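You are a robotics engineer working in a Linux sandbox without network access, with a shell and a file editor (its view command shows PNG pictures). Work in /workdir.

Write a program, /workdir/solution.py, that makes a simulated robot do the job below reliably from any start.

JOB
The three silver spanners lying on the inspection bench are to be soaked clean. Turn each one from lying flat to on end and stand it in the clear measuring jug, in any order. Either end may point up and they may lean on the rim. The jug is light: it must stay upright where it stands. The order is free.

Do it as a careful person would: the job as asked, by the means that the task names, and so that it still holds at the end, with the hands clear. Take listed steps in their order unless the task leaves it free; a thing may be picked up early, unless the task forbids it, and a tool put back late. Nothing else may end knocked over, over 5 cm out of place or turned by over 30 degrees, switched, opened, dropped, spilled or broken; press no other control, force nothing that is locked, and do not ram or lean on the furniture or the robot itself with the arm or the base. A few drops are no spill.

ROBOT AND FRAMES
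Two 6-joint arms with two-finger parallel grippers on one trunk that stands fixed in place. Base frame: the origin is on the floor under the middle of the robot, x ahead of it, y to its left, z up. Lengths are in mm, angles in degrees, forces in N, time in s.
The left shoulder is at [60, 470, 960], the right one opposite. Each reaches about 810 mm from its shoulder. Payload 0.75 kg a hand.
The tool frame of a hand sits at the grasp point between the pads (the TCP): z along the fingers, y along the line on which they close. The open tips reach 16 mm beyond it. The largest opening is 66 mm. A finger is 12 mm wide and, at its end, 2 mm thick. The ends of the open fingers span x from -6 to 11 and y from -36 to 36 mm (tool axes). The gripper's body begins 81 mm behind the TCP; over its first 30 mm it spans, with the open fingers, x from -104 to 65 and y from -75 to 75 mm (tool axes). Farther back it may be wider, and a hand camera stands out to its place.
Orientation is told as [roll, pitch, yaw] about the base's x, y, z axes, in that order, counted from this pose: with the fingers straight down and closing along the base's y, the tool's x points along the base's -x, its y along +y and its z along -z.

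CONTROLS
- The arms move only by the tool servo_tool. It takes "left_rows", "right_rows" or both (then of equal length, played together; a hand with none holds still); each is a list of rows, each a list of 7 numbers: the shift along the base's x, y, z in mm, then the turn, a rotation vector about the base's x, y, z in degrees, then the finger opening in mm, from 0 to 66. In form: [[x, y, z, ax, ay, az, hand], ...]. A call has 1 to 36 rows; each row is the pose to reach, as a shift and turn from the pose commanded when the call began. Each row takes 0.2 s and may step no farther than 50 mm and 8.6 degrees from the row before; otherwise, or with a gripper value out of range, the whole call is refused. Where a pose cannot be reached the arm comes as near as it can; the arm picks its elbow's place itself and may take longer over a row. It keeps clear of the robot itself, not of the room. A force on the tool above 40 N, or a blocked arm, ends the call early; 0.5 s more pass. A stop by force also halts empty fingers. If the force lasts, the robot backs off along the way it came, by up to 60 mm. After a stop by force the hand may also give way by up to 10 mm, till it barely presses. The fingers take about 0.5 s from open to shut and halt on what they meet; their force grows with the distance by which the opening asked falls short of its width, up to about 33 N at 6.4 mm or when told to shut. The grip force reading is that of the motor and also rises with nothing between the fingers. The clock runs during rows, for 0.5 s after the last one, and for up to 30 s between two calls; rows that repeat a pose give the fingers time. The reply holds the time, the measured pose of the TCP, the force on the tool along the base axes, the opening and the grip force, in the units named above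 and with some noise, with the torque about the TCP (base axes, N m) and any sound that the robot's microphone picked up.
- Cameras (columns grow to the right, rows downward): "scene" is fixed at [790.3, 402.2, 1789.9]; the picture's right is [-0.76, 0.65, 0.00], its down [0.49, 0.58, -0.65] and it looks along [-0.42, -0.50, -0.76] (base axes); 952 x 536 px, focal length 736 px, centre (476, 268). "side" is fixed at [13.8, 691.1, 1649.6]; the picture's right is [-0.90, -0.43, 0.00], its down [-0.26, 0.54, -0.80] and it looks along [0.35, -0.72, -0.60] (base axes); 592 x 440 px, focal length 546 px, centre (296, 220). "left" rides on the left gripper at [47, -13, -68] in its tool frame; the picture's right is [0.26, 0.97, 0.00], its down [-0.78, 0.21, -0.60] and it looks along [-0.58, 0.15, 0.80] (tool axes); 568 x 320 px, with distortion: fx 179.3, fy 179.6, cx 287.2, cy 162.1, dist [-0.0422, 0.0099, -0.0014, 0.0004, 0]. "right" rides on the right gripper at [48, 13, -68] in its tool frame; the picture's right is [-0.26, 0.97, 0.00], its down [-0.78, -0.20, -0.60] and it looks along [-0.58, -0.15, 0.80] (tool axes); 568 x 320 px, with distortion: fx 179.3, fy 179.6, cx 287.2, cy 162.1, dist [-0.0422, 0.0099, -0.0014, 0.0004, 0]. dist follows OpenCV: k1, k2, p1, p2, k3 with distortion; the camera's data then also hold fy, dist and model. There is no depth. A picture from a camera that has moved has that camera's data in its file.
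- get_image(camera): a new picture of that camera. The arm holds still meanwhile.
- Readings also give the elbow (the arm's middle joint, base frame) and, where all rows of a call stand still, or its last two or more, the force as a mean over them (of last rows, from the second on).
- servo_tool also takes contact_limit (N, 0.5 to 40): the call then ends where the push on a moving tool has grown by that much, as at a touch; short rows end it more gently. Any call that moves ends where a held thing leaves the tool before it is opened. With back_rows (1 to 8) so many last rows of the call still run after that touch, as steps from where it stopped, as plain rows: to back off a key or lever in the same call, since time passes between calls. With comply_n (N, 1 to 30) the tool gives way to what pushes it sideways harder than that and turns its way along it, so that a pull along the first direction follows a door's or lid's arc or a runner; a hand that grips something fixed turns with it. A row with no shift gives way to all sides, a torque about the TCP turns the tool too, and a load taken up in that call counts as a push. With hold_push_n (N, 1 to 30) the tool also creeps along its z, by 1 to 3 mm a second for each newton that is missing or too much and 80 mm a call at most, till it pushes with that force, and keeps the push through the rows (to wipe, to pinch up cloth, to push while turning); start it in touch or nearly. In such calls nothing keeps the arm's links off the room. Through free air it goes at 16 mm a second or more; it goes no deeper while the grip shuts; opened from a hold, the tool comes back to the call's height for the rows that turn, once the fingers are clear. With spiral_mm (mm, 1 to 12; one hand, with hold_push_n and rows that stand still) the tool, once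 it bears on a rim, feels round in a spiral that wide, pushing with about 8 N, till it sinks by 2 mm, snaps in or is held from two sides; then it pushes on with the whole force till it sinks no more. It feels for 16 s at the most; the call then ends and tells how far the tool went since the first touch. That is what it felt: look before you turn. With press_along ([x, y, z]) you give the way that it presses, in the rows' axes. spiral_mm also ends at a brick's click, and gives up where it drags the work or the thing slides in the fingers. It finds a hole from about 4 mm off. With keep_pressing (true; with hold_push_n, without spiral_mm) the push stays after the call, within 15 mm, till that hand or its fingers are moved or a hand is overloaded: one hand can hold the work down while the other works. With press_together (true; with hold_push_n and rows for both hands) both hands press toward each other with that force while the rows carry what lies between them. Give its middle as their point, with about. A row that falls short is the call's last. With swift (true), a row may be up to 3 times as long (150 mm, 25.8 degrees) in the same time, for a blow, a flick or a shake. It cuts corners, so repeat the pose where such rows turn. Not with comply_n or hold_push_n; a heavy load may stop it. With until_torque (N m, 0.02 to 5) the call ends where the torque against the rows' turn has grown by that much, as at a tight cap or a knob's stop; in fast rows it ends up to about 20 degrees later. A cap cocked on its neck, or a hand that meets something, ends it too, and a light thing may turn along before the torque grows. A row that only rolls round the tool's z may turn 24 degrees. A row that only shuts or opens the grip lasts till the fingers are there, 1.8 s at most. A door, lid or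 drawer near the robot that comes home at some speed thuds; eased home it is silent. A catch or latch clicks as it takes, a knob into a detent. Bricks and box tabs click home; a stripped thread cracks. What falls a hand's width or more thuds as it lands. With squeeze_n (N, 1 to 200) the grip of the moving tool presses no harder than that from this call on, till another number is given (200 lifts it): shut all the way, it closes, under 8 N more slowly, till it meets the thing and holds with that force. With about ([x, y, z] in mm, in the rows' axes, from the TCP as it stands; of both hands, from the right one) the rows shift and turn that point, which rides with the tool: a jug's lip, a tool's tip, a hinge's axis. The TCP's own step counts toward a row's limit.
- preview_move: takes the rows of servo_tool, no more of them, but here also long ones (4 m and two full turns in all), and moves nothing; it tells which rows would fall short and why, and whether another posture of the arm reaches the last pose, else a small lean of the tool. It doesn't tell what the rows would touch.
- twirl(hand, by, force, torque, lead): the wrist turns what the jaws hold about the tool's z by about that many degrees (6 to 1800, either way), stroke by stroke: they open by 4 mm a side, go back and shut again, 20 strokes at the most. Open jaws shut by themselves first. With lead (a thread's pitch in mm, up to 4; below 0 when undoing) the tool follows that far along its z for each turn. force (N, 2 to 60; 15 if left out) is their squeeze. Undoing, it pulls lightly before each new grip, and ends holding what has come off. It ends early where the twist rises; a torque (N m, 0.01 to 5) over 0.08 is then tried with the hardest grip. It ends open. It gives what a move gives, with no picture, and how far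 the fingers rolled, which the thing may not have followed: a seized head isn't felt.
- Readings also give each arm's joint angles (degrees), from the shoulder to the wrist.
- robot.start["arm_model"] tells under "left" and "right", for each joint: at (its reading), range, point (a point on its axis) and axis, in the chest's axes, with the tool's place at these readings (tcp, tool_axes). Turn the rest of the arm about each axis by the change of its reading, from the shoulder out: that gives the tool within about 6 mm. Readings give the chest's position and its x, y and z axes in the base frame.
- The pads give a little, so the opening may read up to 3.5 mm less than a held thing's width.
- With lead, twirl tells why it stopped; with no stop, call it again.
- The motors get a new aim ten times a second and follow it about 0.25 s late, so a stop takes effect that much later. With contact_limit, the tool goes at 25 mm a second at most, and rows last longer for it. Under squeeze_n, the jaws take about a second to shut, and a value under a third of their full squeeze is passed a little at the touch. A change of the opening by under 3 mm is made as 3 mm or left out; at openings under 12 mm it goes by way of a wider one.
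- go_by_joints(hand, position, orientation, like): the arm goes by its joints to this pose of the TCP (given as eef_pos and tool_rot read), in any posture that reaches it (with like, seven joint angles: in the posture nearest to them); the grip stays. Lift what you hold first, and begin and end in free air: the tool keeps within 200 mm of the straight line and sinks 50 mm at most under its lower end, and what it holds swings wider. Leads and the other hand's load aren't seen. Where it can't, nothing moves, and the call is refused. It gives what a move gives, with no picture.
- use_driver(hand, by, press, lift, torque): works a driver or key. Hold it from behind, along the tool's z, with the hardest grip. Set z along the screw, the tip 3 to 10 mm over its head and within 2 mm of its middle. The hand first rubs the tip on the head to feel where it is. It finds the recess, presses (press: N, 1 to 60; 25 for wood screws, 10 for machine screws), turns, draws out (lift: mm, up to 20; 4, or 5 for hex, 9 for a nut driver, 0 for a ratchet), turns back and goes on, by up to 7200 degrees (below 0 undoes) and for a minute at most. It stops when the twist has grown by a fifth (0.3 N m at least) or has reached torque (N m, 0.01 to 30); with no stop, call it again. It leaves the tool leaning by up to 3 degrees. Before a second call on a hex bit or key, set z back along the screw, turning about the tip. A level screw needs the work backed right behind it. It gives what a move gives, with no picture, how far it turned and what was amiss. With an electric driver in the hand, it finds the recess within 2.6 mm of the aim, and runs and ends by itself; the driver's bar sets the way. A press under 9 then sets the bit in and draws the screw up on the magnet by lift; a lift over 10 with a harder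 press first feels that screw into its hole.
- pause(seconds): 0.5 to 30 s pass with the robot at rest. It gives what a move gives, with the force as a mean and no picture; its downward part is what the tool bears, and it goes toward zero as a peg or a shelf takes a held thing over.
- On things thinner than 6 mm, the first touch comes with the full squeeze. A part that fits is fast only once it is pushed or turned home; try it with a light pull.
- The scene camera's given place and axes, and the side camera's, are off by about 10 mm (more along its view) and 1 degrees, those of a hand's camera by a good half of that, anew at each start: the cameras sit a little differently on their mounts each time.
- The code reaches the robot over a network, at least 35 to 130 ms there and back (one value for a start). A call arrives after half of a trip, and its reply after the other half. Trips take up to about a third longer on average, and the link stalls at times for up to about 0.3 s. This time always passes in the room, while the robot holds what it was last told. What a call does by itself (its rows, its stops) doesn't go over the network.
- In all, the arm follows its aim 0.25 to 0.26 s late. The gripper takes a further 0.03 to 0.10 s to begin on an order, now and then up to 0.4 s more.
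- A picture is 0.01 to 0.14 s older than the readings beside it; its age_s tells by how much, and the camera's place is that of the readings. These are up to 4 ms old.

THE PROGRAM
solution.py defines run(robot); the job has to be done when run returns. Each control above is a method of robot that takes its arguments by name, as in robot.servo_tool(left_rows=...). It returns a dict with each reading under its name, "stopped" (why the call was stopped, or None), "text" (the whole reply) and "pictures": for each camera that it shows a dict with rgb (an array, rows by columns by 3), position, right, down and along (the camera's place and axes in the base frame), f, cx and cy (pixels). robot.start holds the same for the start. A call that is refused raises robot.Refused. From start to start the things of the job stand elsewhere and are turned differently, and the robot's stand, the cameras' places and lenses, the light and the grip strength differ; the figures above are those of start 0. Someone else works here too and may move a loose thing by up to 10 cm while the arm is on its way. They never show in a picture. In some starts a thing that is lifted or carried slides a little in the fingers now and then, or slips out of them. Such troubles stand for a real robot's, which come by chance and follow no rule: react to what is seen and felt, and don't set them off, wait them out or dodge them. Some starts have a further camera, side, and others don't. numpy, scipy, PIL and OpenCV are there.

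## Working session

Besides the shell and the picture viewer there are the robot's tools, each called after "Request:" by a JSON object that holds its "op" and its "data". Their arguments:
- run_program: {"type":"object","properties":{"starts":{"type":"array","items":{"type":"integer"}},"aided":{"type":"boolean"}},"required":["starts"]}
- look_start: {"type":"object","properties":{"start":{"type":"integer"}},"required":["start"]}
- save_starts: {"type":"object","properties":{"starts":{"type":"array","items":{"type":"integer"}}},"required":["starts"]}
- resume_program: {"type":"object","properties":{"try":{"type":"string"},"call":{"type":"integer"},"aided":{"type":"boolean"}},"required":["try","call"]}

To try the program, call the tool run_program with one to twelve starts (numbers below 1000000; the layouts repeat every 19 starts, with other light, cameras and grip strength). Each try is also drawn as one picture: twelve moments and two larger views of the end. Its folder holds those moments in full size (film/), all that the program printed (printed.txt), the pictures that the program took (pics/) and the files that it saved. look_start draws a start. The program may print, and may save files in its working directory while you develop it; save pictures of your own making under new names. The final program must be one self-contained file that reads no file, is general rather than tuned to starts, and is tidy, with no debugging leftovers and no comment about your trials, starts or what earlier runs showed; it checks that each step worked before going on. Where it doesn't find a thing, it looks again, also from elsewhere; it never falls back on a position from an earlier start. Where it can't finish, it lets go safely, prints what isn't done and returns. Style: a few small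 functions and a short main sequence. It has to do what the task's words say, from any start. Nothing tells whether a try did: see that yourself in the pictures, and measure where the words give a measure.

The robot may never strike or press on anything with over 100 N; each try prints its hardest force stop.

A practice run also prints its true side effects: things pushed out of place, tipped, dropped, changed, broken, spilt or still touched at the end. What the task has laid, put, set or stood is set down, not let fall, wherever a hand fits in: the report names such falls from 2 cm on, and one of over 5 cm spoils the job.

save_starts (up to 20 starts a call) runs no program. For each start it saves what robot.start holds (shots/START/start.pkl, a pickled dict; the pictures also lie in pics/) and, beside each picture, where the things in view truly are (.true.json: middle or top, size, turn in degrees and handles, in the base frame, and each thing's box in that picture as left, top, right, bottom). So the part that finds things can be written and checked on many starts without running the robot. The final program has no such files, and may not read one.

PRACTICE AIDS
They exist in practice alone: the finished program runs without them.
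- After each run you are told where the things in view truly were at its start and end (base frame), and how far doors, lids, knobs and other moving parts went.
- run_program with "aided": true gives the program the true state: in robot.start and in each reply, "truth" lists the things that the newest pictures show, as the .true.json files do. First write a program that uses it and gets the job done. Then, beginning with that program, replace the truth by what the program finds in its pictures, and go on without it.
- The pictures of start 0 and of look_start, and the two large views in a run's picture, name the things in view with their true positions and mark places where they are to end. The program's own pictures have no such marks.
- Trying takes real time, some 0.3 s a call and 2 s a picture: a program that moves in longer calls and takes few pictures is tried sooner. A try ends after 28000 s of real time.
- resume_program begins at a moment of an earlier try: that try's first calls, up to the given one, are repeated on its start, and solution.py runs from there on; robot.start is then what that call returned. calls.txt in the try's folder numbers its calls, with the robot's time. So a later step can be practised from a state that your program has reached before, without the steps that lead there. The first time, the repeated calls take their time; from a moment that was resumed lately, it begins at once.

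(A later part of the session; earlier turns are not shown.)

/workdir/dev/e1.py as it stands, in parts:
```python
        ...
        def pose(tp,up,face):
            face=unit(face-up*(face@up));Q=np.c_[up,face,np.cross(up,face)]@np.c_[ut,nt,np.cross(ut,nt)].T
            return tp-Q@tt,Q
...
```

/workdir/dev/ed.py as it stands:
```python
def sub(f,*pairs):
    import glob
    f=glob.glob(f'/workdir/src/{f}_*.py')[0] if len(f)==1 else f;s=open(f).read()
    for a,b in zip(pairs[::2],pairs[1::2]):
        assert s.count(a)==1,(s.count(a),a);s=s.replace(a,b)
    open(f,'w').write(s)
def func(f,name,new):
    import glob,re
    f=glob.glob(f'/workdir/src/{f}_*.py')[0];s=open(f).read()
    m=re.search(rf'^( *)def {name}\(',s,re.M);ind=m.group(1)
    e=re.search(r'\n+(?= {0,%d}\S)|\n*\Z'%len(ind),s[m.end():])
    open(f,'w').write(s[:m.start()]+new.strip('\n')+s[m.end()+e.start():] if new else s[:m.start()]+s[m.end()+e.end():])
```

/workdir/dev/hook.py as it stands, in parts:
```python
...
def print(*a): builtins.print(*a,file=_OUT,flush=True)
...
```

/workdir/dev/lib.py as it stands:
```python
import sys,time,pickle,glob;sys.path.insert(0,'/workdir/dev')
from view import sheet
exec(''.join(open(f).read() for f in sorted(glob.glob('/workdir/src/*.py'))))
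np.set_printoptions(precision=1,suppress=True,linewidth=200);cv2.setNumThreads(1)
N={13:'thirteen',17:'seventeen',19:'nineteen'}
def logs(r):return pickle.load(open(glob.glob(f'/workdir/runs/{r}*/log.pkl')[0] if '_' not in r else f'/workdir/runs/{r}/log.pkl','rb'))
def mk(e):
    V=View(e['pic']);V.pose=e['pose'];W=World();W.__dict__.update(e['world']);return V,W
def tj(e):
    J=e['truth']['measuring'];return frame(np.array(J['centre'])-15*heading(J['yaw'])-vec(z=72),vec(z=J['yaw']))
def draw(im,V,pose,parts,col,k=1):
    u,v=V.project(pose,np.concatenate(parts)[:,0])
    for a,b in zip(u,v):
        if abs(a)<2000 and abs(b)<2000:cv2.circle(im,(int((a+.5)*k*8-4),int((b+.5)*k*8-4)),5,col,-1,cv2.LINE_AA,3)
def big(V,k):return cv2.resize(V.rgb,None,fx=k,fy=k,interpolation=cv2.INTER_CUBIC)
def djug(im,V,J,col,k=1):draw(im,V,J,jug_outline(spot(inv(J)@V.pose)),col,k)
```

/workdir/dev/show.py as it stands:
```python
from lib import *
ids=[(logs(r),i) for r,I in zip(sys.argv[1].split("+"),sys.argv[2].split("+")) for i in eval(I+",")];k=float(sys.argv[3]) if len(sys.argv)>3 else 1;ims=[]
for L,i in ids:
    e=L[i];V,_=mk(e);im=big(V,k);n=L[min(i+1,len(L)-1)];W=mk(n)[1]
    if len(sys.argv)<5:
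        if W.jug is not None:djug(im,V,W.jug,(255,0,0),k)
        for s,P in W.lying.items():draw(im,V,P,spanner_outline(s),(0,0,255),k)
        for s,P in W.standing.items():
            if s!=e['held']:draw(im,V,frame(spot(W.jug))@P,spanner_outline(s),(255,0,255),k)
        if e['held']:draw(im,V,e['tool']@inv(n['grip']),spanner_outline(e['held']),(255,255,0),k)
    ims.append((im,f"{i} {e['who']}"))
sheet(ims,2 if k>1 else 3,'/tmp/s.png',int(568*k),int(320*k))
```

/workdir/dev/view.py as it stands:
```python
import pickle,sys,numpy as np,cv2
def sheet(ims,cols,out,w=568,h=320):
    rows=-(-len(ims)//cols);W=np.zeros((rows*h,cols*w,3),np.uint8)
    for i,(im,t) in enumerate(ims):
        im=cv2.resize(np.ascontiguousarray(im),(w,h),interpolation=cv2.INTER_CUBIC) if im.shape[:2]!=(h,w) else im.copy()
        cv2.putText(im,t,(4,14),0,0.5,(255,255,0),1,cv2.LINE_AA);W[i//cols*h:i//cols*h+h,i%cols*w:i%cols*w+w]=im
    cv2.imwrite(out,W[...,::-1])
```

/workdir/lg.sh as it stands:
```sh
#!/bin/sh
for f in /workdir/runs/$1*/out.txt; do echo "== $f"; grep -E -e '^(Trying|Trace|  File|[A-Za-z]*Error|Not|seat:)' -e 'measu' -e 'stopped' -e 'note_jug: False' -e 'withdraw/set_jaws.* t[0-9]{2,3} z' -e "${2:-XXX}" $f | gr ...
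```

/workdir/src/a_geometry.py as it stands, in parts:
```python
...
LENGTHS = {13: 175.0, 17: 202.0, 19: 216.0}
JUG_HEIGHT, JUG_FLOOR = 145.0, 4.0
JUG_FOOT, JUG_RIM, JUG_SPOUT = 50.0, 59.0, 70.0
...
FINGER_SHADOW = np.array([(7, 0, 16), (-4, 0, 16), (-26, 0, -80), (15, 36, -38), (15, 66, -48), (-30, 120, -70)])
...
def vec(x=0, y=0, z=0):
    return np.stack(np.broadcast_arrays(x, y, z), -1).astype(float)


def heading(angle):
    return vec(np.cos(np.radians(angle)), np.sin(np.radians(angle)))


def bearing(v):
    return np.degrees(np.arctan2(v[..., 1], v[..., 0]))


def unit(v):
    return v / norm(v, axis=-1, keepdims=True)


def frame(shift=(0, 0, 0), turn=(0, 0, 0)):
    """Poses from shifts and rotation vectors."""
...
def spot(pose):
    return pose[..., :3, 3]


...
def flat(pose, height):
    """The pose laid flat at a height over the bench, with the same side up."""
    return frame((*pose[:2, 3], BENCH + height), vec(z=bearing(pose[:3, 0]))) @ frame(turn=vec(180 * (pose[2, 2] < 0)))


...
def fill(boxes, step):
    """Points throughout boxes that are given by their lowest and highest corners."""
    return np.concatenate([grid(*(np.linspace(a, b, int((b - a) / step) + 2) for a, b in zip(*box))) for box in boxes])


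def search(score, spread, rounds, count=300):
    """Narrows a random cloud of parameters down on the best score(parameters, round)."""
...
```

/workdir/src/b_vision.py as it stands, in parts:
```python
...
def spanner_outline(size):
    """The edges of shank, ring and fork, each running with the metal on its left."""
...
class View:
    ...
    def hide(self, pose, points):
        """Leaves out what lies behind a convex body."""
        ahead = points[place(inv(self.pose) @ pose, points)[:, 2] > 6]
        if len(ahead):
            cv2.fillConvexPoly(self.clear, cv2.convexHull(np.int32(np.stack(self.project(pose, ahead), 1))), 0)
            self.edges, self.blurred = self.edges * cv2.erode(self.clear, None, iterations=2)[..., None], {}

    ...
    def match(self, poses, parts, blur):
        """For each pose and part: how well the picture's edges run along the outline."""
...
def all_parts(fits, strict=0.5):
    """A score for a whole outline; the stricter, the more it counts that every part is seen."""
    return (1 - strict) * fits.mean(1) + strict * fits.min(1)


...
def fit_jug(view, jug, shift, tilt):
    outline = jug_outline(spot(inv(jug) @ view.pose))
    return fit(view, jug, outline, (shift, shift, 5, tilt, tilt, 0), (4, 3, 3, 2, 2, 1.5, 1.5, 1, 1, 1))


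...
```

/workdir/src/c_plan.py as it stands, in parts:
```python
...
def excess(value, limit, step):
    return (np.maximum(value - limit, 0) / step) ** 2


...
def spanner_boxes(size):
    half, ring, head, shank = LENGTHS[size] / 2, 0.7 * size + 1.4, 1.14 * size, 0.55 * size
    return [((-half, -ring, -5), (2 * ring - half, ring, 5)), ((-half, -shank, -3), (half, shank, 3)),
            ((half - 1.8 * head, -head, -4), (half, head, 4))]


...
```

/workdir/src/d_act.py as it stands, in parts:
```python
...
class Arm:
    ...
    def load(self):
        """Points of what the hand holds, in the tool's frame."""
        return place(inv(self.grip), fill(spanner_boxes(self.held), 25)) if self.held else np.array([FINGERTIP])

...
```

```bash
cd /workdir; ./lg.sh 031
```

```text
== /workdir/runs/031_start200/out.txt
 #34 75s lower/seat o11.7 [measu [565 11 933] y-1 t0 z0] [thirt [568 34 950] y152 t73 z5]
 #36 77s lower/seat o11.7 [measu [564 12 932] y-1 t0 z0] [thirt [569 36 949] y151 t73 z4]
seat: True high -4 true 4.0 jugz -3
 #38 79s withdraw/set_jaws o25.6 [measu [565 15 934] y-2 t2 z-2] [thirt [577 23 944] y138 t68 z0]
 #39 81s withdraw/reach o25.7 [measu [564 13 932] y-2 t0 z0] [thirt [574 19 942] y129 t68 z-1]
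 #62 134s next_step/line_up o0.0 SLIP [seven [402 79 871] y-107 t175 z-3]
Trying again: the spanner is not where it was
 #93 199s withdraw/set_jaws o32.5 [ninet [402 52 865] y-77 t1 z-2] [seven [367 76 870] y-87 t176 z-2]
Trying again: the fingers missed the shank
seat: True high 1 true 3.0 jugz 1
 #225 492s withdraw/set_jaws o30.0 [seven [564 14 955] y144 t118 z2] [thirt [574 18 941] y127 t64 z0]
 #264 572s lower/seat o17.9 [ninet [551 27 968] y150 t73 z3] [measu [564 14 932] y-3 t0 z0] [seven [568 13 955] y143 t118 z2]
seat: True high 0 true 3.0 jugz 2
 #267 575s withdraw/set_jaws o31.9 [ninet [561 16 962] y145 t63 z3] [seven [566 11 954] y140 t119 z3] [thirt [570 16 940] y122 t61 z0]
== /workdir/runs/031_start302/out.txt
Trying again: the spanner has moved
seat: True high 1 true 4.0 jugz -2
 #45 96s withdraw/set_jaws o28.1 [thirt [553 -57 947] y48 t71 z2]
seat: True high -3 true 3.0 jugz -5
 #89 183s withdraw/set_jaws o32.0 [seven [565 -90 951] y20 t56 z3] [thirt [554 -58 947] y44 t71 z2]
Trying again: the spanner is not between the fingers as planned
 #175 371s lower/seat o18.0 [ninet [546 -74 985] y-154 t66 z23] [measu [561 -92 932] y2 t0 z0] [seven [562 -92 951] y22 t56 z3] [thirt [555 -64 947] y35 t72 z1]
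seat: True high 15 true 23.0 jugz -6
 #177 373s withdraw/set_jaws o32.0 [ninet [563 -77 960] y179 t62 z2] [seven [563 -96 951] y20 t56 z3] [thirt [560 -66 946] y25 t68 z2]
== /workdir/runs/031_start303/out.txt
Trying again: the spanner has moved
seat: True high -4 true 3.0 jugz -3
 #42 92s withdraw/set_jaws o29.9 [seven [515 106 949] y145 t56 z2]
 #83 175s lower/seat o11.7 [measu [514 112 932] y-1 t0 z0] [seven [516 106 950] y134 t61 z-2] [thirt [482 89 947] y125 t69 z3]
seat: True high -5 true 3.0 jugz -4
 #85 177s withdraw/set_jaws o25.8 [thirt [497 88 943] y143 t63 z2]
note_jug: False [-1.7 -2.3 0. ] score 0.17 z 3 sag [2.1 2.7]
seat: True high -7 true 3.0 jugz -7
 #150 313s withdraw/set_jaws o32.0 [ninet [503 100 959] y130 t60 z2] [thirt [496 90 942] y143 t62 z2]
== /workdir/runs/031_start304/out.txt
seat: True high 2 true 4.0 jugz 1
 #39 79s withdraw/set_jaws o27.8 [thirt [554 -60 947] y55 t69 z3]
seat: True high -6 true 2.0 jugz -7
 #87 172s withdraw/set_jaws o31.9 [seven [569 -90 952] y35 t57 z2] [thirt [546 -72 940] y40 t60 z2]
 #150 296s lower/seat o20.0 [ninet [538 -65 977] y54 t57 z23] [measu [557 -96 933] y8 t0 z0] [seven [562 -96 952] y43 t57 z3] [thirt [540 -84 940] y44 t58 z2]
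seat: True high 12 true 23.0 jugz 3
 #153 299s withdraw/set_jaws o33.9 [ninet [538 -66 976] y53 t56 z23]
== /workdir/runs/031_start305/out.txt
seat: True high -12 true 3.0 jugz -4
 #40 85s withdraw/set_jaws o25.8 [thirt [517 -48 943] y153 t63 z3]
 #41 87s withdraw/reach o25.8 [measu [514 -38 932] y1 t0 z0] [thirt [514 -45 942] y153 t62 z3]
seat: True high -10 true 3.0 jugz -6
 #82 166s withdraw/set_jaws o30.1 [measu [515 -39 932] y1 t0 z0] [seven [507 -56 950] y144 t57 z2] [thirt [515 -46 942] y154 t62 z3]
seat: True high -8 true 2.0 jugz -5
 #150 294s withdraw/set_jaws o31.9 [ninet [505 -50 959] y137 t59 z2] [thirt [514 -45 942] y154 t62 z3]
== /workdir/runs/031_start306/out.txt
seat: True high -7 true 4.0 jugz -2
 #37 69s withdraw/set_jaws o27.9 [thirt [480 -283 947] y53 t69 z3]
seat: True high 4 true 1.0 jugz 2
 #81 147s withdraw/set_jaws o32.1 [seven [495 -328 957] y9 t66 z1]
 #153 280s lower/seat o18.2 [ninet [471 -310 961] y-163 t62 z2] [measu [474 -323 932] y-46 t0 z0] [seven [486 -324 953] y18 t61 z1] [thirt [478 -285 947] y51 t69 z3]
seat: True high -6 true 2.0 jugz -2
 #155 282s withdraw/set_jaws o32.1 [ninet [476 -309 958] y-164 t58 z2]
== /workdir/runs/031_start5/out.txt
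Trying again: the spanner has moved
seat: True high 3 true 3.0 jugz -2
 #68 137s withdraw/set_jaws o27.6 [thirt [497 -312 947] y16 t69 z3]
 #127 265s stand/lower o16.1 [measu [474 -322 932] y-43 t0 z0] [seven [456 -322 1023] y-178 t68 z67] [thirt [494 -312 947] y19 t69 z3]
 #128 266s stand/lower o16.1 [measu [472 -324 932] y-41 t0 z0] [seven [465 -329 989] y179 t65 z35] [thirt [491 -312 947] y22 t69 z3]
 #129 269s lower/seat o16.1 [measu [470 -325 932] y-41 t0 z0] [seven [469 -330 955] y179 t62 z3] [thirt [489 -313 947] y24 t69 z3]
 #131 271s lower/seat o16.1 [measu [465 -326 932] y-41 t0 z0] [seven [467 -330 953] y179 t60 z2] [thirt [484 -314 947] y24 t69 z3]
seat: True high -7 true 2.0 jugz 2
 #133 273s withdraw/set_jaws o30.0 [seven [470 -328 951] y-179 t57 z2]
 #181 375s grasp/straddle o41.9 stopped in row 2 (right hand): the force on the tool passed its limit at 40 N (the readings are from after the stop) 
 #217 443s lower/seat o18.1 [ninet [460 -315 963] y-162 t64 z1] [measu [463 -327 932] y-43 t0 z0] [seven [471 -318 952] y174 t58 z2] [thirt [480 -312 947] y30 t68 z3]
seat: True high 3 true 1.0 jugz 2
 #219 445s withdraw/set_jaws o32.2 [ninet [463 -314 959] y-163 t59 z2] [thirt [477 -313 946] y30 t66 z3]
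== /workdir/runs/031_start7/out.txt
seat: True high 1 true 5.0 jugz -1
 #31 67s withdraw/set_jaws o25.8 [thirt [527 115 945] y165 t67 z3]
 #61 123s withdraw/reach o0.0 SLIP [seven [327 152 865] y-90 t1 z-2]
seat: True high -4 true 2.0 jugz -6
 #95 191s withdraw/set_jaws o29.9 [seven [510 101 949] y144 t55 z3]
 #118 242s withdraw/reach o0.0 SLIP [ninet [388 151 865] y-89 t1 z-2]
seat: True high -6 true 2.0 jugz -8
 #179 359s withdraw/set_jaws o32.0 [ninet [507 100 958] y133 t59 z2] [seven [511 94 951] y144 t58 z2]
```

```bash
cd /workdir; cat > dev/st_seat.py <<'E'
import re,glob,sys,numpy as np
R=[]
for f in sorted(glob.glob('/workdir/runs/0[2-9]*/out.txt')):
    if f.split('/')[-2][:3]<sys.argv[1]:continue
    k=0;prev=[]
    for l in open(f):
        m=re.match(r'plan_pick: (\w+) (\d+) tip\[ *(-?\d+)',l)
        if m:cur=(m[1],int(m[2]),int(m[3]))
        m=re.match(r'seat: (\w+) high (-?\d+) true (-?[\d.]+) jugz (-?\d+)',l)
        if m:R.append((f.split('/')[-2],k,cur,int(m[2]),float(m[3]),int(m[4])))
        if 'stand/check_jug' in l or 'withdraw/set_jaws' in l:pass
for r in R:
    if r[4]>7 or r[3]>6:print(r)
A=np.array([(r[3]-(r[4]-3),r[5],r[2][2]>0,r[2][0]=='left') for r in R if r[4]>-1]);print(len(A))
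print('err',A[:,0].mean(),A[:,0].std(),np.sort(A[:,0])[[0,1,2,3,-4,-3,-2,-1]])
X=np.c_[A[:,1:],np.ones(len(A))];c=np.linalg.lstsq(X,A[:,0],rcond=None)[0];e=A[:,0]-X@c;print(c,e.std(),np.sort(e)[[0,1,2,3,-4,-3,-2,-1]])
E
python3 dev/st_seat.py 022
```

```text
('022_start0', 0, ('right', 19, 17), 7, 25.0, -6)
('022_start4', 0, ('left', 17, -40), 4, 15.0, -5)
('022_start9', 0, ('right', 13, 28), -30, 24.0, -3)
('022_start9', 0, ('right', 13, 28), -30, 24.0, -1)
('022_start9', 0, ('right', 13, 28), -25, 15.0, -3)
('022_start9', 0, ('right', 19, -40), 15, 22.0, -3)
('023_start12', 0, ('right', 19, 17), 17, 21.0, -5)
('025_start12', 0, ('right', 17, 21), 14, 20.0, -4)
('025_start12', 0, ('right', 19, 17), 21, 26.0, -4)
('025_start12', 0, ('right', 19, 17), 9, 23.0, -5)
('025_start5', 0, ('right', 19, -46), -8, 15.0, 1)
('025_start9', 0, ('right', 19, -46), 4, 9.0, 3)
('026_start12', 0, ('right', 17, 21), 17, 25.0, -5)
('026_start12', 0, ('right', 19, 17), 9, 12.0, -4)
('026_start5', 0, ('right', 13, 28), 1, 15.0, 2)
('026_start5', 0, ('right', 17, 21), 7, 1.0, 4)
('026_start5', 0, ('right', 19, -46), 11, 24.0, 3)
('026_start7', 0, ('left', 13, -46), 19, -2.0, 0)
('031_start302', 0, ('right', 19, -46), 15, 23.0, -6)
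('031_start304', 0, ('right', 19, 17), 12, 23.0, 3)
108
err -4.851851851851852 8.530788265013765 [-51. -51. -37. -20.   4.   5.   6.   9.]
[ 0.43800506 -0.79815975  1.86445464 -3.89530665] 8.323145682187187 [-45.86852854 -44.99251843 -30.99251843 -16.5426984    8.69346641
   9.81745629   9.88349168  11.94144618]
```

```bash
cd /workdir/dev; python3 - <<'E'
from lib import *
L=logs('031_start304')
for i,e in enumerate(L):print(i,e['who'],e['n'],e['held'],end=' | ')
print(L[-1]['truth']['nineteen'])
E
cd ..; grep plan_stand runs/031_start304/out.txt | sed -E 's/ +/ /g' | cut -c1-220
```

```text
0 next_step/survey 3 None | 1 next_step/survey 4 None | 2 choose/look_from 7 None | 3 close_in/look_from 11 None | 4 grasp/straddle 18 None | 5 next_step/line_up 23 13 | 6 check_jug/look_from 28 13 | 7 next_step/line_up 31 13 | 8 lower/_seat 38 13 | 9 check_jug/look_from 47 None | 10 choose/look_from 52 None | 11 close_in/look_from 56 None | 12 grasp/straddle 62 None | 13 next_step/line_up 67 17 | 14 check_jug/look_from 71 17 | 15 next_step/line_up 74 17 | 16 lower/_seat 86 17 | 17 check_jug/look_from 95 None | 18 choose/look_from 99 None | 19 close_in/look_from 103 None | 20 grasp/straddle 109 None | 21 choose/look_from 123 None | 22 close_in/look_from 127 None | 23 grasp/straddle 133 None | 24 next_step/line_up 138 19 | 25 check_jug/look_from 142 19 | 26 next_step/line_up 145 19 | 27 lower/_seat 152 19 | 28 check_jug/look_from 161 None | 29 next_step/survey 169 None | 30 next_step/survey 170 None | {'name': 'nineteen millimetre spanner', 'centre': [538.0, -66.0, 976.0], 'size': [216.0, 43.0, 12.0], 'yaw': 53.0, 'tilt': 56, 'foot_top_z': [883.0, 1070.0], 'handles': [[539.0, -66.0, 977.0]]}
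plan_stand: 5.5 foot[-6. 3.] lean18 az14 tool21 q[568. 35. 70. 16. 59. 154.] entry[552. 31. 54. 25. 56. 148.] centre [560.3 -70.1 947.1] (0.2s)
plan_stand: 5.3 foot[-6. 3.] lean18 az15 tool23 q[565. 34. 70. 18. 58. 150.] entry[554. 30. 54. 27. 57. 146.] centre [559.2 -70.2 947.4] (0.2s)
plan_stand: 16.9 foot[-16. -20.] lean21 az-13 tool-42 q[ 561. 46. 72. -39. 59. -128.] entry[ 539. 51. 58. -54. 56. -117.] centre [ 582.7 -100.7 958.5] (0.2s)
plan_stand: 18.0 foot[ -3. -13.] lean19 az-17 tool-32 q[ 552. 44. 72. -35. 51. -133.] entry[ 534. 49. 57. -49. 49. -123.] centre [586.5 -91. 959.5] (0.2s)
plan_stand: 4.7 foot[-28. 7.] lean19 az10 tool22 q[554. 35. 69. 18. 56. 153.] entry[542. 31. 53. 26. 52. 147.] centre [547.6 -74.6 965.9] (0.2s)
plan_stand: 4.7 foot[-28. 7.] lean19 az10 tool22 q[554. 35. 69. 18. 56. 153.] entry[542. 31. 53. 26. 52. 147.] centre [547.6 -74.6 965.9] (0.2s)
```

```bash
cd /workdir/dev; python3 show.py 031_start304+031_start302 17,25,26,28+-6,-5 1.3
```

```text
(no output)
```

View /tmp/s.png

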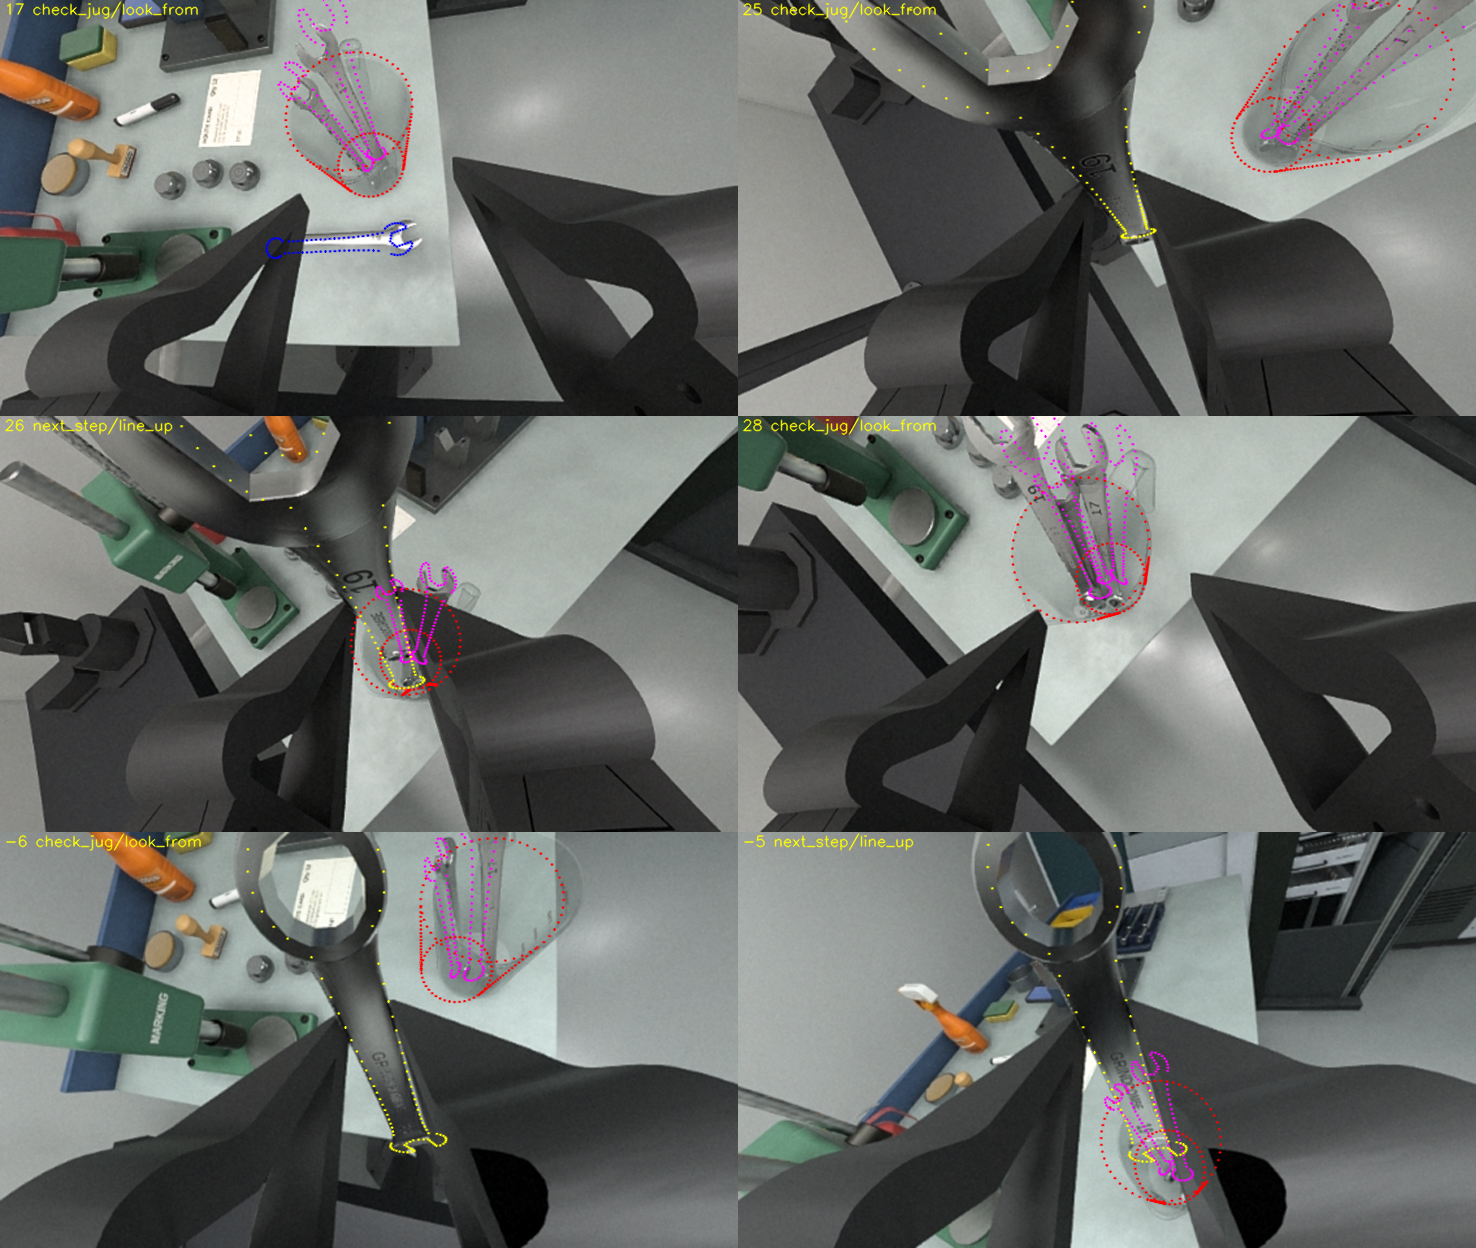

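```bash
cd /workdir; cat > dev/st_foot.py <<'E'
import re,glob,sys,numpy as np
NM={'thirt':13,'seven':17,'ninet':19};LEN={13:175,17:202,19:216}
for f in sorted(sum([glob.glob(f'/workdir/runs/{a}*/out.txt') for a in sys.argv[1:]],[])):
    T={};hist=[];k=0
    import pickle
    L=pickle.load(open(f.replace('out.txt','log.pkl'),'rb'));J=L[0]['truth']['measuring'];T['measu']=(np.array(J['centre']),J['yaw'],0,0)
    for l in open(f):
        for m in re.finditer(r'\[(\w{5}) \[([^]]*)\] y(-?\d+) t(\d+) z(-?\d+)\]',l):T[m[1]]=(np.array(m[2].split(),float),int(m[3]),int(m[4]),int(m[5]))
        m=re.match(r'plan_pick: (\w+) (\d+) tip\[ *(-?\d+)',l)
        if m:cur=(m[1],int(m[2]),int(m[3]))
        m=re.match(r'plan_stand: \S+ foot\[([^]]*)\] lean(\d+) az(-?\d+)',l)
        if m:plan=(np.int32(np.array(m[1].split(),float)),int(m[2]),int(m[3]));hist=[]
        def foot():
            n=[a for a in NM if NM[a]==cur[1]][0]
            if n not in T:return ''
            c,y,t,z=T[n];jc,jy=T['measu'][:2];ax=jc[:2]-15*np.array([np.cos(np.radians(jy)),np.sin(np.radians(jy))])
            fan=np.arctan2(ax[1]-(470 if cur[0]=='left' else -470),ax[0]-60);az=np.radians(y+(180 if cur[2]<0 else 0));lean=abs(90-t)
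            p=c[:2]-ax-np.array([np.cos(az),np.sin(az)])*np.sin(np.radians(lean))*LEN[cur[1]]/2
            p=np.array([[np.cos(fan),np.sin(fan)],[-np.sin(fan),np.cos(fan)]])@p
            return f"({p[0]:3.0f},{p[1]:3.0f}) l{lean:2d} z{z:<3d}"
        if re.search(r'stand/lower|lower/seat',l):hist.append(foot())
        if l.startswith('seat:'):k=1;h=l.split()[3]
        if k and 'withdraw/set_jaws' in l and hist:
            k=0;pre=[x for x in hist if x and int(x.split('z')[1])>12]
            print(f.split('/')[-2].replace('start',''),f"{cur[0][0]}{cur[1]}{'F' if cur[2]>0 else 'R'} plan({plan[0][0]:3d},{plan[0][1]:3d}) l{plan[1]} |",pre[-1] if pre else '','|',hist[-1],'|',foot())
E
python3 dev/st_foot.py 031 026
```

```text
026_12 r13F plan( -5, -5) l18 | (-13, -7) l15 z33  | (-15,-10) l19 z3   | (-41,-12) l34 z3  
026_12 r17F plan(-22,  4) l19 | (-31,  1) l15 z31  | (-39,  9) l24 z3   | (-41, 10) l32 z3  
026_12 r19F plan(-36,  8) l20 | (-41,  6) l15 z29  | (-41,  6) l18 z12  | (-40,  7) l32 z8  
026_18 l17R plan(-28,-10) l19 | (-32,-10) l16 z29  | (-33,-10) l19 z3   | (-43, -1) l34 z2  
026_18 l19R plan(-35, 10) l22 | (-44, 11) l21 z35  | (-41, 10) l23 z2   | (-42, 10) l31 z2  
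026_5 r13F plan( -4,  5) l18 | ( -8, -9) l20 z15  | ( -8, -9) l20 z15  | (-12, -9) l25 z4  
026_5 r17F plan(-14,-18) l19 | (-13,-23) l13 z18  | (-22,-21) l20 z1   | (-28,-21) l26 z0  
026_5 r19R plan(-31,  4) l23 | (-39, -5) l36 z25  | (-39, -5) l36 z25  | (-39, -5) l36 z25 
026_7 l17R plan( -9,  9) l19 | ( -7,  9) l15 z25  | ( -8,  5) l20 z4   | (-39, -5) l33 z1  
026_7 l19F plan(-21,-18) l19 | (-20,-20) l15 z36  | (-17,-22) l18 z2   | (-19,-24) l25 z-2 
026_7 l13R plan(-33,  0) l24 | (-40, -2) l21 z34  | (-42,  1) l26 z3   | (-44,  2) l31 z1  
026_9 r13F plan( -6,  7) l18 | ( -6, 11) l14 z32  | ( -7,  9) l19 z4   | ( -7,  9) l21 z3  
026_9 r17F plan(-16,-19) l18 | (-12,-16) l15 z26  | (-15,-17) l19 z4   | (-31, -9) l28 z1  
026_9 r19F plan(-32,  0) l21 | (-26,  2) l16 z30  | (-31, 12) l23 z7   | (-41, 14) l32 z4  
031_200 l13R plan(-22, 13) l18 | (-29, 24) l14 z35  | (-26, 25) l17 z4   | (-18, 23) l22 z0  
031_200 l17R plan(-30,-12) l17 | (-34,  9) l14 z29  | (-36,  6) l17 z3   | (-36,  5) l28 z2  
031_200 l19R plan(-35, -3) l17 | (-40,  2) l15 z24  | (-38,  3) l17 z3   | (-41,  2) l27 z3  
031_302 r13F plan( -9,  6) l18 | ( -8, 20) l14 z29  | ( -5, 20) l17 z3   | ( -5, 19) l19 z2  
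031_302 r17F plan(-28,-10) l18 | (-17,  2) l14 z32  | (-21,  1) l19 z3   | (-42,  8) l34 z3  
031_302 r19R plan(-35, 10) l21 | (-32, 24) l24 z23  | (-32, 24) l24 z23  | (-17, 34) l28 z2  
031_303 l17R plan(-12, 12) l18 | (-12,  8) l15 z32  | (-11,  8) l18 z3   | (-42,  2) l34 z2  
031_303 l13R plan(-23,-16) l20 | (-31,-19) l18 z34  | (-29,-20) l21 z3   | (-26,-22) l27 z2  
031_303 l19R plan(-34,  2) l21 | (-45,  2) l20 z35  | (-42,  4) l23 z3   | (-42,  3) l30 z2  
031_304 r13F plan( -6,  3) l18 | ( -8, 14) l14 z26  | ( -7, 14) l18 z4   | ( -8, 12) l21 z3  
031_304 r17F plan( -3,-13) l19 | (  2, -6) l15 z36  | (  0, -8) l18 z2   | (-40, -9) l33 z2  
031_304 r19F plan(-28,  7) l19 | (-40, 13) l32 z23  | (-40, 13) l32 z23  | (-42, 12) l34 z23 
031_305 l13R plan( -8, -1) l18 | (-12, -7) l17 z37  | (-19, -7) l24 z3   | (-20, -7) l27 z3  
031_305 l17R plan(-25,-13) l17 | (-29,-14) l16 z38  | (-33,-19) l21 z3   | (-36,-18) l33 z2  
031_305 l19R plan(-37, -7) l17 | (-36,-11) l15 z38  | (-40,-10) l19 z2   | (-44, -9) l31 z2  
031_306 r13F plan( -8,  7) l18 | ( -3,  1) l14 z38  | ( -3,  4) l18 z4   | ( -4,  4) l21 z3  
031_306 r17F plan(-15,-21) l20 | ( -6,-20) l12 z25  | (-14,-19) l17 z1   | (-20,-18) l24 z1  
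031_306 r19R plan(-31,  2) l24 | (-40, -2) l21 z31  | (-43,  3) l28 z2   | (-44,  4) l32 z2  
031_5 r13F plan( -4, -2) l19 | ( -3, -9) l14 z27  | (  0,-11) l16 z3   | ( -3,-10) l21 z3  
031_5 r17R plan(-24, -7) l18 | (-41,  1) l25 z35  | (-39,  1) l30 z2   | (-41,  2) l33 z2  
031_5 r19R plan(-33,  9) l24 | (-35, -3) l20 z22  | (-39,  2) l26 z1   | (-44,  3) l31 z2  
031_7 l13R plan(-12, 10) l18 | (-18,  8) l16 z28  | (-14,  6) l18 z5   | (-13,  7) l23 z3  
031_7 l17R plan(-27,-11) l18 | (-30,-12) l15 z37  | (-34,-12) l19 z2   | (-44, -4) l35 z3  
031_7 l19R plan(-36,  7) l21 | (-41,  3) l18 z37  | (-43,  5) l23 z2   | (-43,  4) l31 z2  
```

```bash
cd /workdir/dev; cat > t_standing.py <<'E'
from lib import *
def at_rest(size, like, foot, leaning, facing):
    toward = heading(leaning)
    along = np.sum(foot * toward, -1, keepdims=True)
    to_rim = np.sqrt(abs(along ** 2 + (JUG_RIM - 6) ** 2 - np.sum(foot ** 2, -1, keepdims=True))) - along
    up = unit(toward * to_rim + vec(z=JUG_HEIGHT - JUG_FLOOR))
    x = up * np.sign(like[2, 0])
    y = unit(np.cross(heading(facing), x))
    poses = frame(foot + vec(z=JUG_FLOOR) + up * LENGTHS[size] / 2)
    poses[..., :3, :3] = np.stack([x, y, np.cross(x, y)], -1)
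    return poses
def fit_standing(view, jug, size, pose):
    up = pose[:3, 0] * np.sign(pose[2, 0])
    foot, spread = (spot(pose) - up * LENGTHS[size] / 2) * (1, 1, 0), np.array([16, 16, 16, 20])
    outline = spanner_outline(size)
    def varied(x):
        return at_rest(size, pose, foot + vec(x[..., 0], x[..., 1]), bearing(up) + x[..., 2], bearing(pose[:3, 2]) + x[..., 2] + x[..., 3])
    def score(x, blur):
        return all_parts(view.match(jug @ varied(x), outline, blur), ST) - 0.005 / blur * np.sum((x / spread) ** 2, 1) - excess(norm(foot[:2] + x[:, :2], axis=1), 44, 20)
    x, value = search(score, spread, (3, 2, 2, 1.5, 1.5, 1, 1, 1), 500)
    return value, varied(x)
ST=float(sys.argv[1])
def one(f):
    L=pickle.load(open(f,'rb'));o=[]
    for i,e in enumerate(L):
        if 'check_jug' in e['who'] and not e['held']:
            V,W=mk(e);V.pivot=spot(e['tool']@frame(vec(z=10)))
            for side in (1,-1):V.hide(e['tool'],(FINGER_SHADOW+vec(y=e['open']/2))*(1,side,1))
            js,J=fit_jug(V,W.jug,14,2.5);js,J=fit_jug(V,flat(J,0),8,2.5);J=J@frame(turn=vec(z=-bearing(J[:3,0])))
            line=f"{f.split('/')[-2].replace('start','')} v{i} j{js:.2f}"
            for s,P in W.standing.items():
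                sc,Q=fit_standing(V,J,s,P);t=np.array(e['truth'][N[s]]['centre'])-spot(tj(e))
                line+=f" | {s} {sc:.2f} {norm(spot(P)-t):2.0f}->{norm(spot(Q)-t):2.0f}"
            o.append(line)
    return o
from multiprocessing import Pool
for o in Pool(2).imap(one,sorted(sum([glob.glob(f'/workdir/runs/{a}*/log.pkl') for a in sys.argv[2:]],[]))):print('\n'.join(o))
E
export OMP_NUM_THREADS=1 OPENBLAS_NUM_THREADS=1; python3 t_standing.py 0 031 026
```

```text
026_12 v15 j0.37 | 13 0.27 21-> 6
026_12 v27 j0.36 | 13 0.29 20->25 | 17 0.29 14-> 5
026_12 v38 j0.33 | 13 0.36 17->17 | 17 0.20 11->11 | 19 0.21 12->11
026_18 v30 j0.30 | 13 0.29 12->30 | 17 0.31 21-> 2
026_18 v38 j0.28 | 13 0.36 12->35 | 17 0.24 19-> 3 | 19 0.24 10->10
026_5 v9 j0.25 | 13 0.40 13-> 2
026_5 v17 j0.27 | 13 0.28 26->47 | 17 0.25  8-> 2
026_5 v86 j0.14 | 13 0.27 23->39 | 17 0.32  9->13 | 19 0.26 22->27
026_5 v87 j0.20 | 13 0.32 23-> 3 | 17 0.25  9->26 | 19 0.16 22->18
026_7 v21 j0.32 | 17 0.22 19-> 1
026_7 v32 j0.29 | 17 0.34 20->35 | 19 0.28 18-> 4
026_7 v43 j0.29 | 17 0.31 18->26 | 19 0.24 19-> 6 | 13 0.23 11-> 3
026_9 v9 j0.29 | 13 0.37  5-> 2
026_9 v17 j0.32 | 13 0.38  6-> 4 | 17 0.31 10-> 2
026_9 v28 j0.30 | 13 0.33  8->51 | 17 0.23 20-> 3 | 19 0.26 12->16
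031_200 v9 j0.32 | 13 0.28  1-> 4
031_200 v41 j0.29 | 13 0.16  3-> 7 | 17 0.24 19-> 9
031_200 v49 j0.28 | 13 0.22  7->19 | 17 0.16 16->23 | 19 0.15 16->12
031_302 v11 j0.31 | 13 0.39 11-> 3
031_302 v19 j0.32 | 13 0.44  9-> 2 | 17 0.30 12-> 4
031_302 v33 j0.25 | 13 0.21  4-> 6 | 17 0.17 10-> 4 | 19 0.28  5-> 6
031_303 v11 j0.29 | 17 0.27 24-> 4
031_303 v19 j0.23 | 17 0.22 25-> 2 | 13 0.33  7-> 3
031_303 v30 j0.24 | 17 0.21 22->30 | 13 0.24  8-> 2 | 19 0.24 11-> 8
031_304 v9 j0.32 | 13 0.40 11-> 2
031_304 v17 j0.29 | 13 0.30 19->50 | 17 0.27 20-> 3
031_304 v28 j0.27 | 13 0.33 21->23 | 17 0.29 20->25 | 19 0.24 22->18
031_305 v9 j0.32 | 13 0.30 11-> 3
031_305 v17 j0.26 | 13 0.24 11->17 | 17 0.32  7-> 1
031_305 v28 j0.25 | 13 0.23 11->30 | 17 0.23  4->15 | 19 0.27 10-> 8
031_306 v9 j0.27 | 13 0.44  3-> 2
031_306 v17 j0.25 | 13 0.31  4->19 | 17 0.33 12-> 1
031_306 v28 j0.21 | 13 0.25  4-> 7 | 17 0.16 13-> 4 | 19 0.17 10-> 6
031_5 v14 j0.29 | 13 0.43  5-> 2
031_5 v25 j0.33 | 13 0.32  2-> 9 | 17 0.23 11-> 3
031_5 v38 j0.21 | 13 0.23  4->19 | 17 0.17 17->14 | 19 0.19 14->13
031_7 v9 j0.39 | 13 0.41  2-> 1
031_7 v21 j0.31 | 13 0.28  2-> 6 | 17 0.30 30-> 2
031_7 v35 j0.27 | 13 0.31  2-> 5 | 17 0.27 25-> 7 | 19 0.22 12-> 7
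```

```bash
cd /workdir/dev; python3 - <<'E'
from ed import *
sub('t_standing.py',"L=pickle.load(open(f,'rb'));o=[]","L=pickle.load(open(f,'rb'));o=[];M={}",
"""            for s,P in W.standing.items():
                sc,Q=fit_standing(V,J,s,P);""","""            if len(W.standing)==3:continue
            for s,P in list(W.standing.items())[::-1]:
                P=M.get(s,P);sc,Q=fit_standing(V,J,s,P);M[s]=Q
                for box in spanner_boxes(s):V.hide(J@Q,fill([box],1000)*(1,SH,0))
                """,
"o.append(line)","o.append(line) if len(W.standing)==2 else 0","ST=float(sys.argv[1])","ST,SH=eval(sys.argv[1])")
E
export OMP_NUM_THREADS=1 OPENBLAS_NUM_THREADS=1; python3 t_standing.py 0,1 031 026 025 024| grep . >/tmp/a;python3 t_standing.py 0.4,1 031 026 025 024|grep . | cut -d'|' -f2- >/tmp/b; paste /tmp/a /tmp/b
```

```text
024_11 v17 j0.31 | 17 0.22 10-> 8 | 13 0.16 11->26	 17 0.21 10-> 8 | 13 0.10 11->15
024_15 v17 j0.28 | 17 0.27 16-> 3 | 13 0.37  2-> 4	 17 0.25 16-> 3 | 13 0.35  2-> 4
024_17 v19 j0.33 | 17 0.31 19-> 9 | 13 0.19 23->23	 17 0.29 19-> 9 | 13 0.12 23-> 2
024_18 v26 j0.25 | 17 0.23 19-> 3 | 13 0.28  3->21	 17 0.15 19-> 2 | 13 0.21  4-> 8
024_4 v17 j0.30 | 17 0.33 19-> 6 | 13 0.22  2-> 4	 17 0.29 19-> 6 | 13 0.16  3-> 4
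024_9 v17 j0.32 | 17 0.22 26-> 7 | 13 0.32  2-> 4	 17 0.19 26-> 8 | 13 0.25  2-> 4
025_1 v17 j0.28 | 17 0.32 16-> 3 | 13 0.35  4->22	 17 0.29 16-> 3 | 13 0.30  4->23
025_12 v18 j0.30 | 17 0.27  8-> 5 | 13 0.18 13-> 3	 17 0.23  8-> 5 | 13 0.15 13-> 3
025_5 v18 j0.30 | 17 0.33  4-> 1 | 13 0.39  1-> 2	 17 0.29  4-> 1 | 13 0.36  1-> 2
025_9 v20 j0.32 | 17 0.26 13-> 3 | 13 0.32  3-> 3	 17 0.22 13-> 3 | 13 0.28  2-> 3
026_12 v27 j0.36 | 17 0.29 14-> 5 | 13 0.18  6-> 6	 17 0.25 14-> 5 | 13 0.14  6-> 2
026_18 v30 j0.30 | 17 0.31 21-> 2 | 13 0.29 12->15	 17 0.29 21-> 2 | 13 0.27 12->14
026_5 v17 j0.27 | 17 0.25  8-> 2 | 13 0.27 18-> 3	 17 0.19  8-> 1 | 13 0.25 18-> 3
026_7 v32 j0.29 | 19 0.28 18-> 4 | 17 0.23  2-> 3	 19 0.26 18-> 4 | 17 0.20  2-> 9
026_9 v17 j0.32 | 17 0.31 10-> 2 | 13 0.37  2-> 3	 17 0.28 10-> 2 | 13 0.30  2-> 3
031_200 v41 j0.29 | 17 0.24 19-> 9 | 13 0.15  5->23	 17 0.20 19-> 9 | 13 0.12  4->44
031_302 v19 j0.32 | 17 0.30 12-> 4 | 13 0.34  5-> 4	 17 0.29 12-> 4 | 13 0.29  5-> 2
031_303 v19 j0.23 | 13 0.33  7-> 3 | 17 0.23  4-> 2	 13 0.30  7-> 3 | 17 0.19  5-> 2
031_304 v17 j0.29 | 17 0.27 20-> 3 | 13 0.26 15-> 5	 17 0.26 20-> 3 | 13 0.19 15-> 2
031_305 v17 j0.26 | 17 0.32  7-> 1 | 13 0.11  3-> 6	 17 0.28  7-> 1 | 13 0.09  3->45
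031_306 v17 j0.25 | 17 0.33 12-> 1 | 13 0.30  3-> 4	 17 0.28 12-> 1 | 13 0.29  3->20
031_5 v25 j0.33 | 17 0.23 11-> 3 | 13 0.19  5-> 9	 17 0.20 11-> 6 | 13 0.13  5-> 2
031_7 v21 j0.31 | 17 0.30 30-> 2 | 13 0.27  1-> 7	 17 0.26 30-> 2 | 13 0.25  1->26
```

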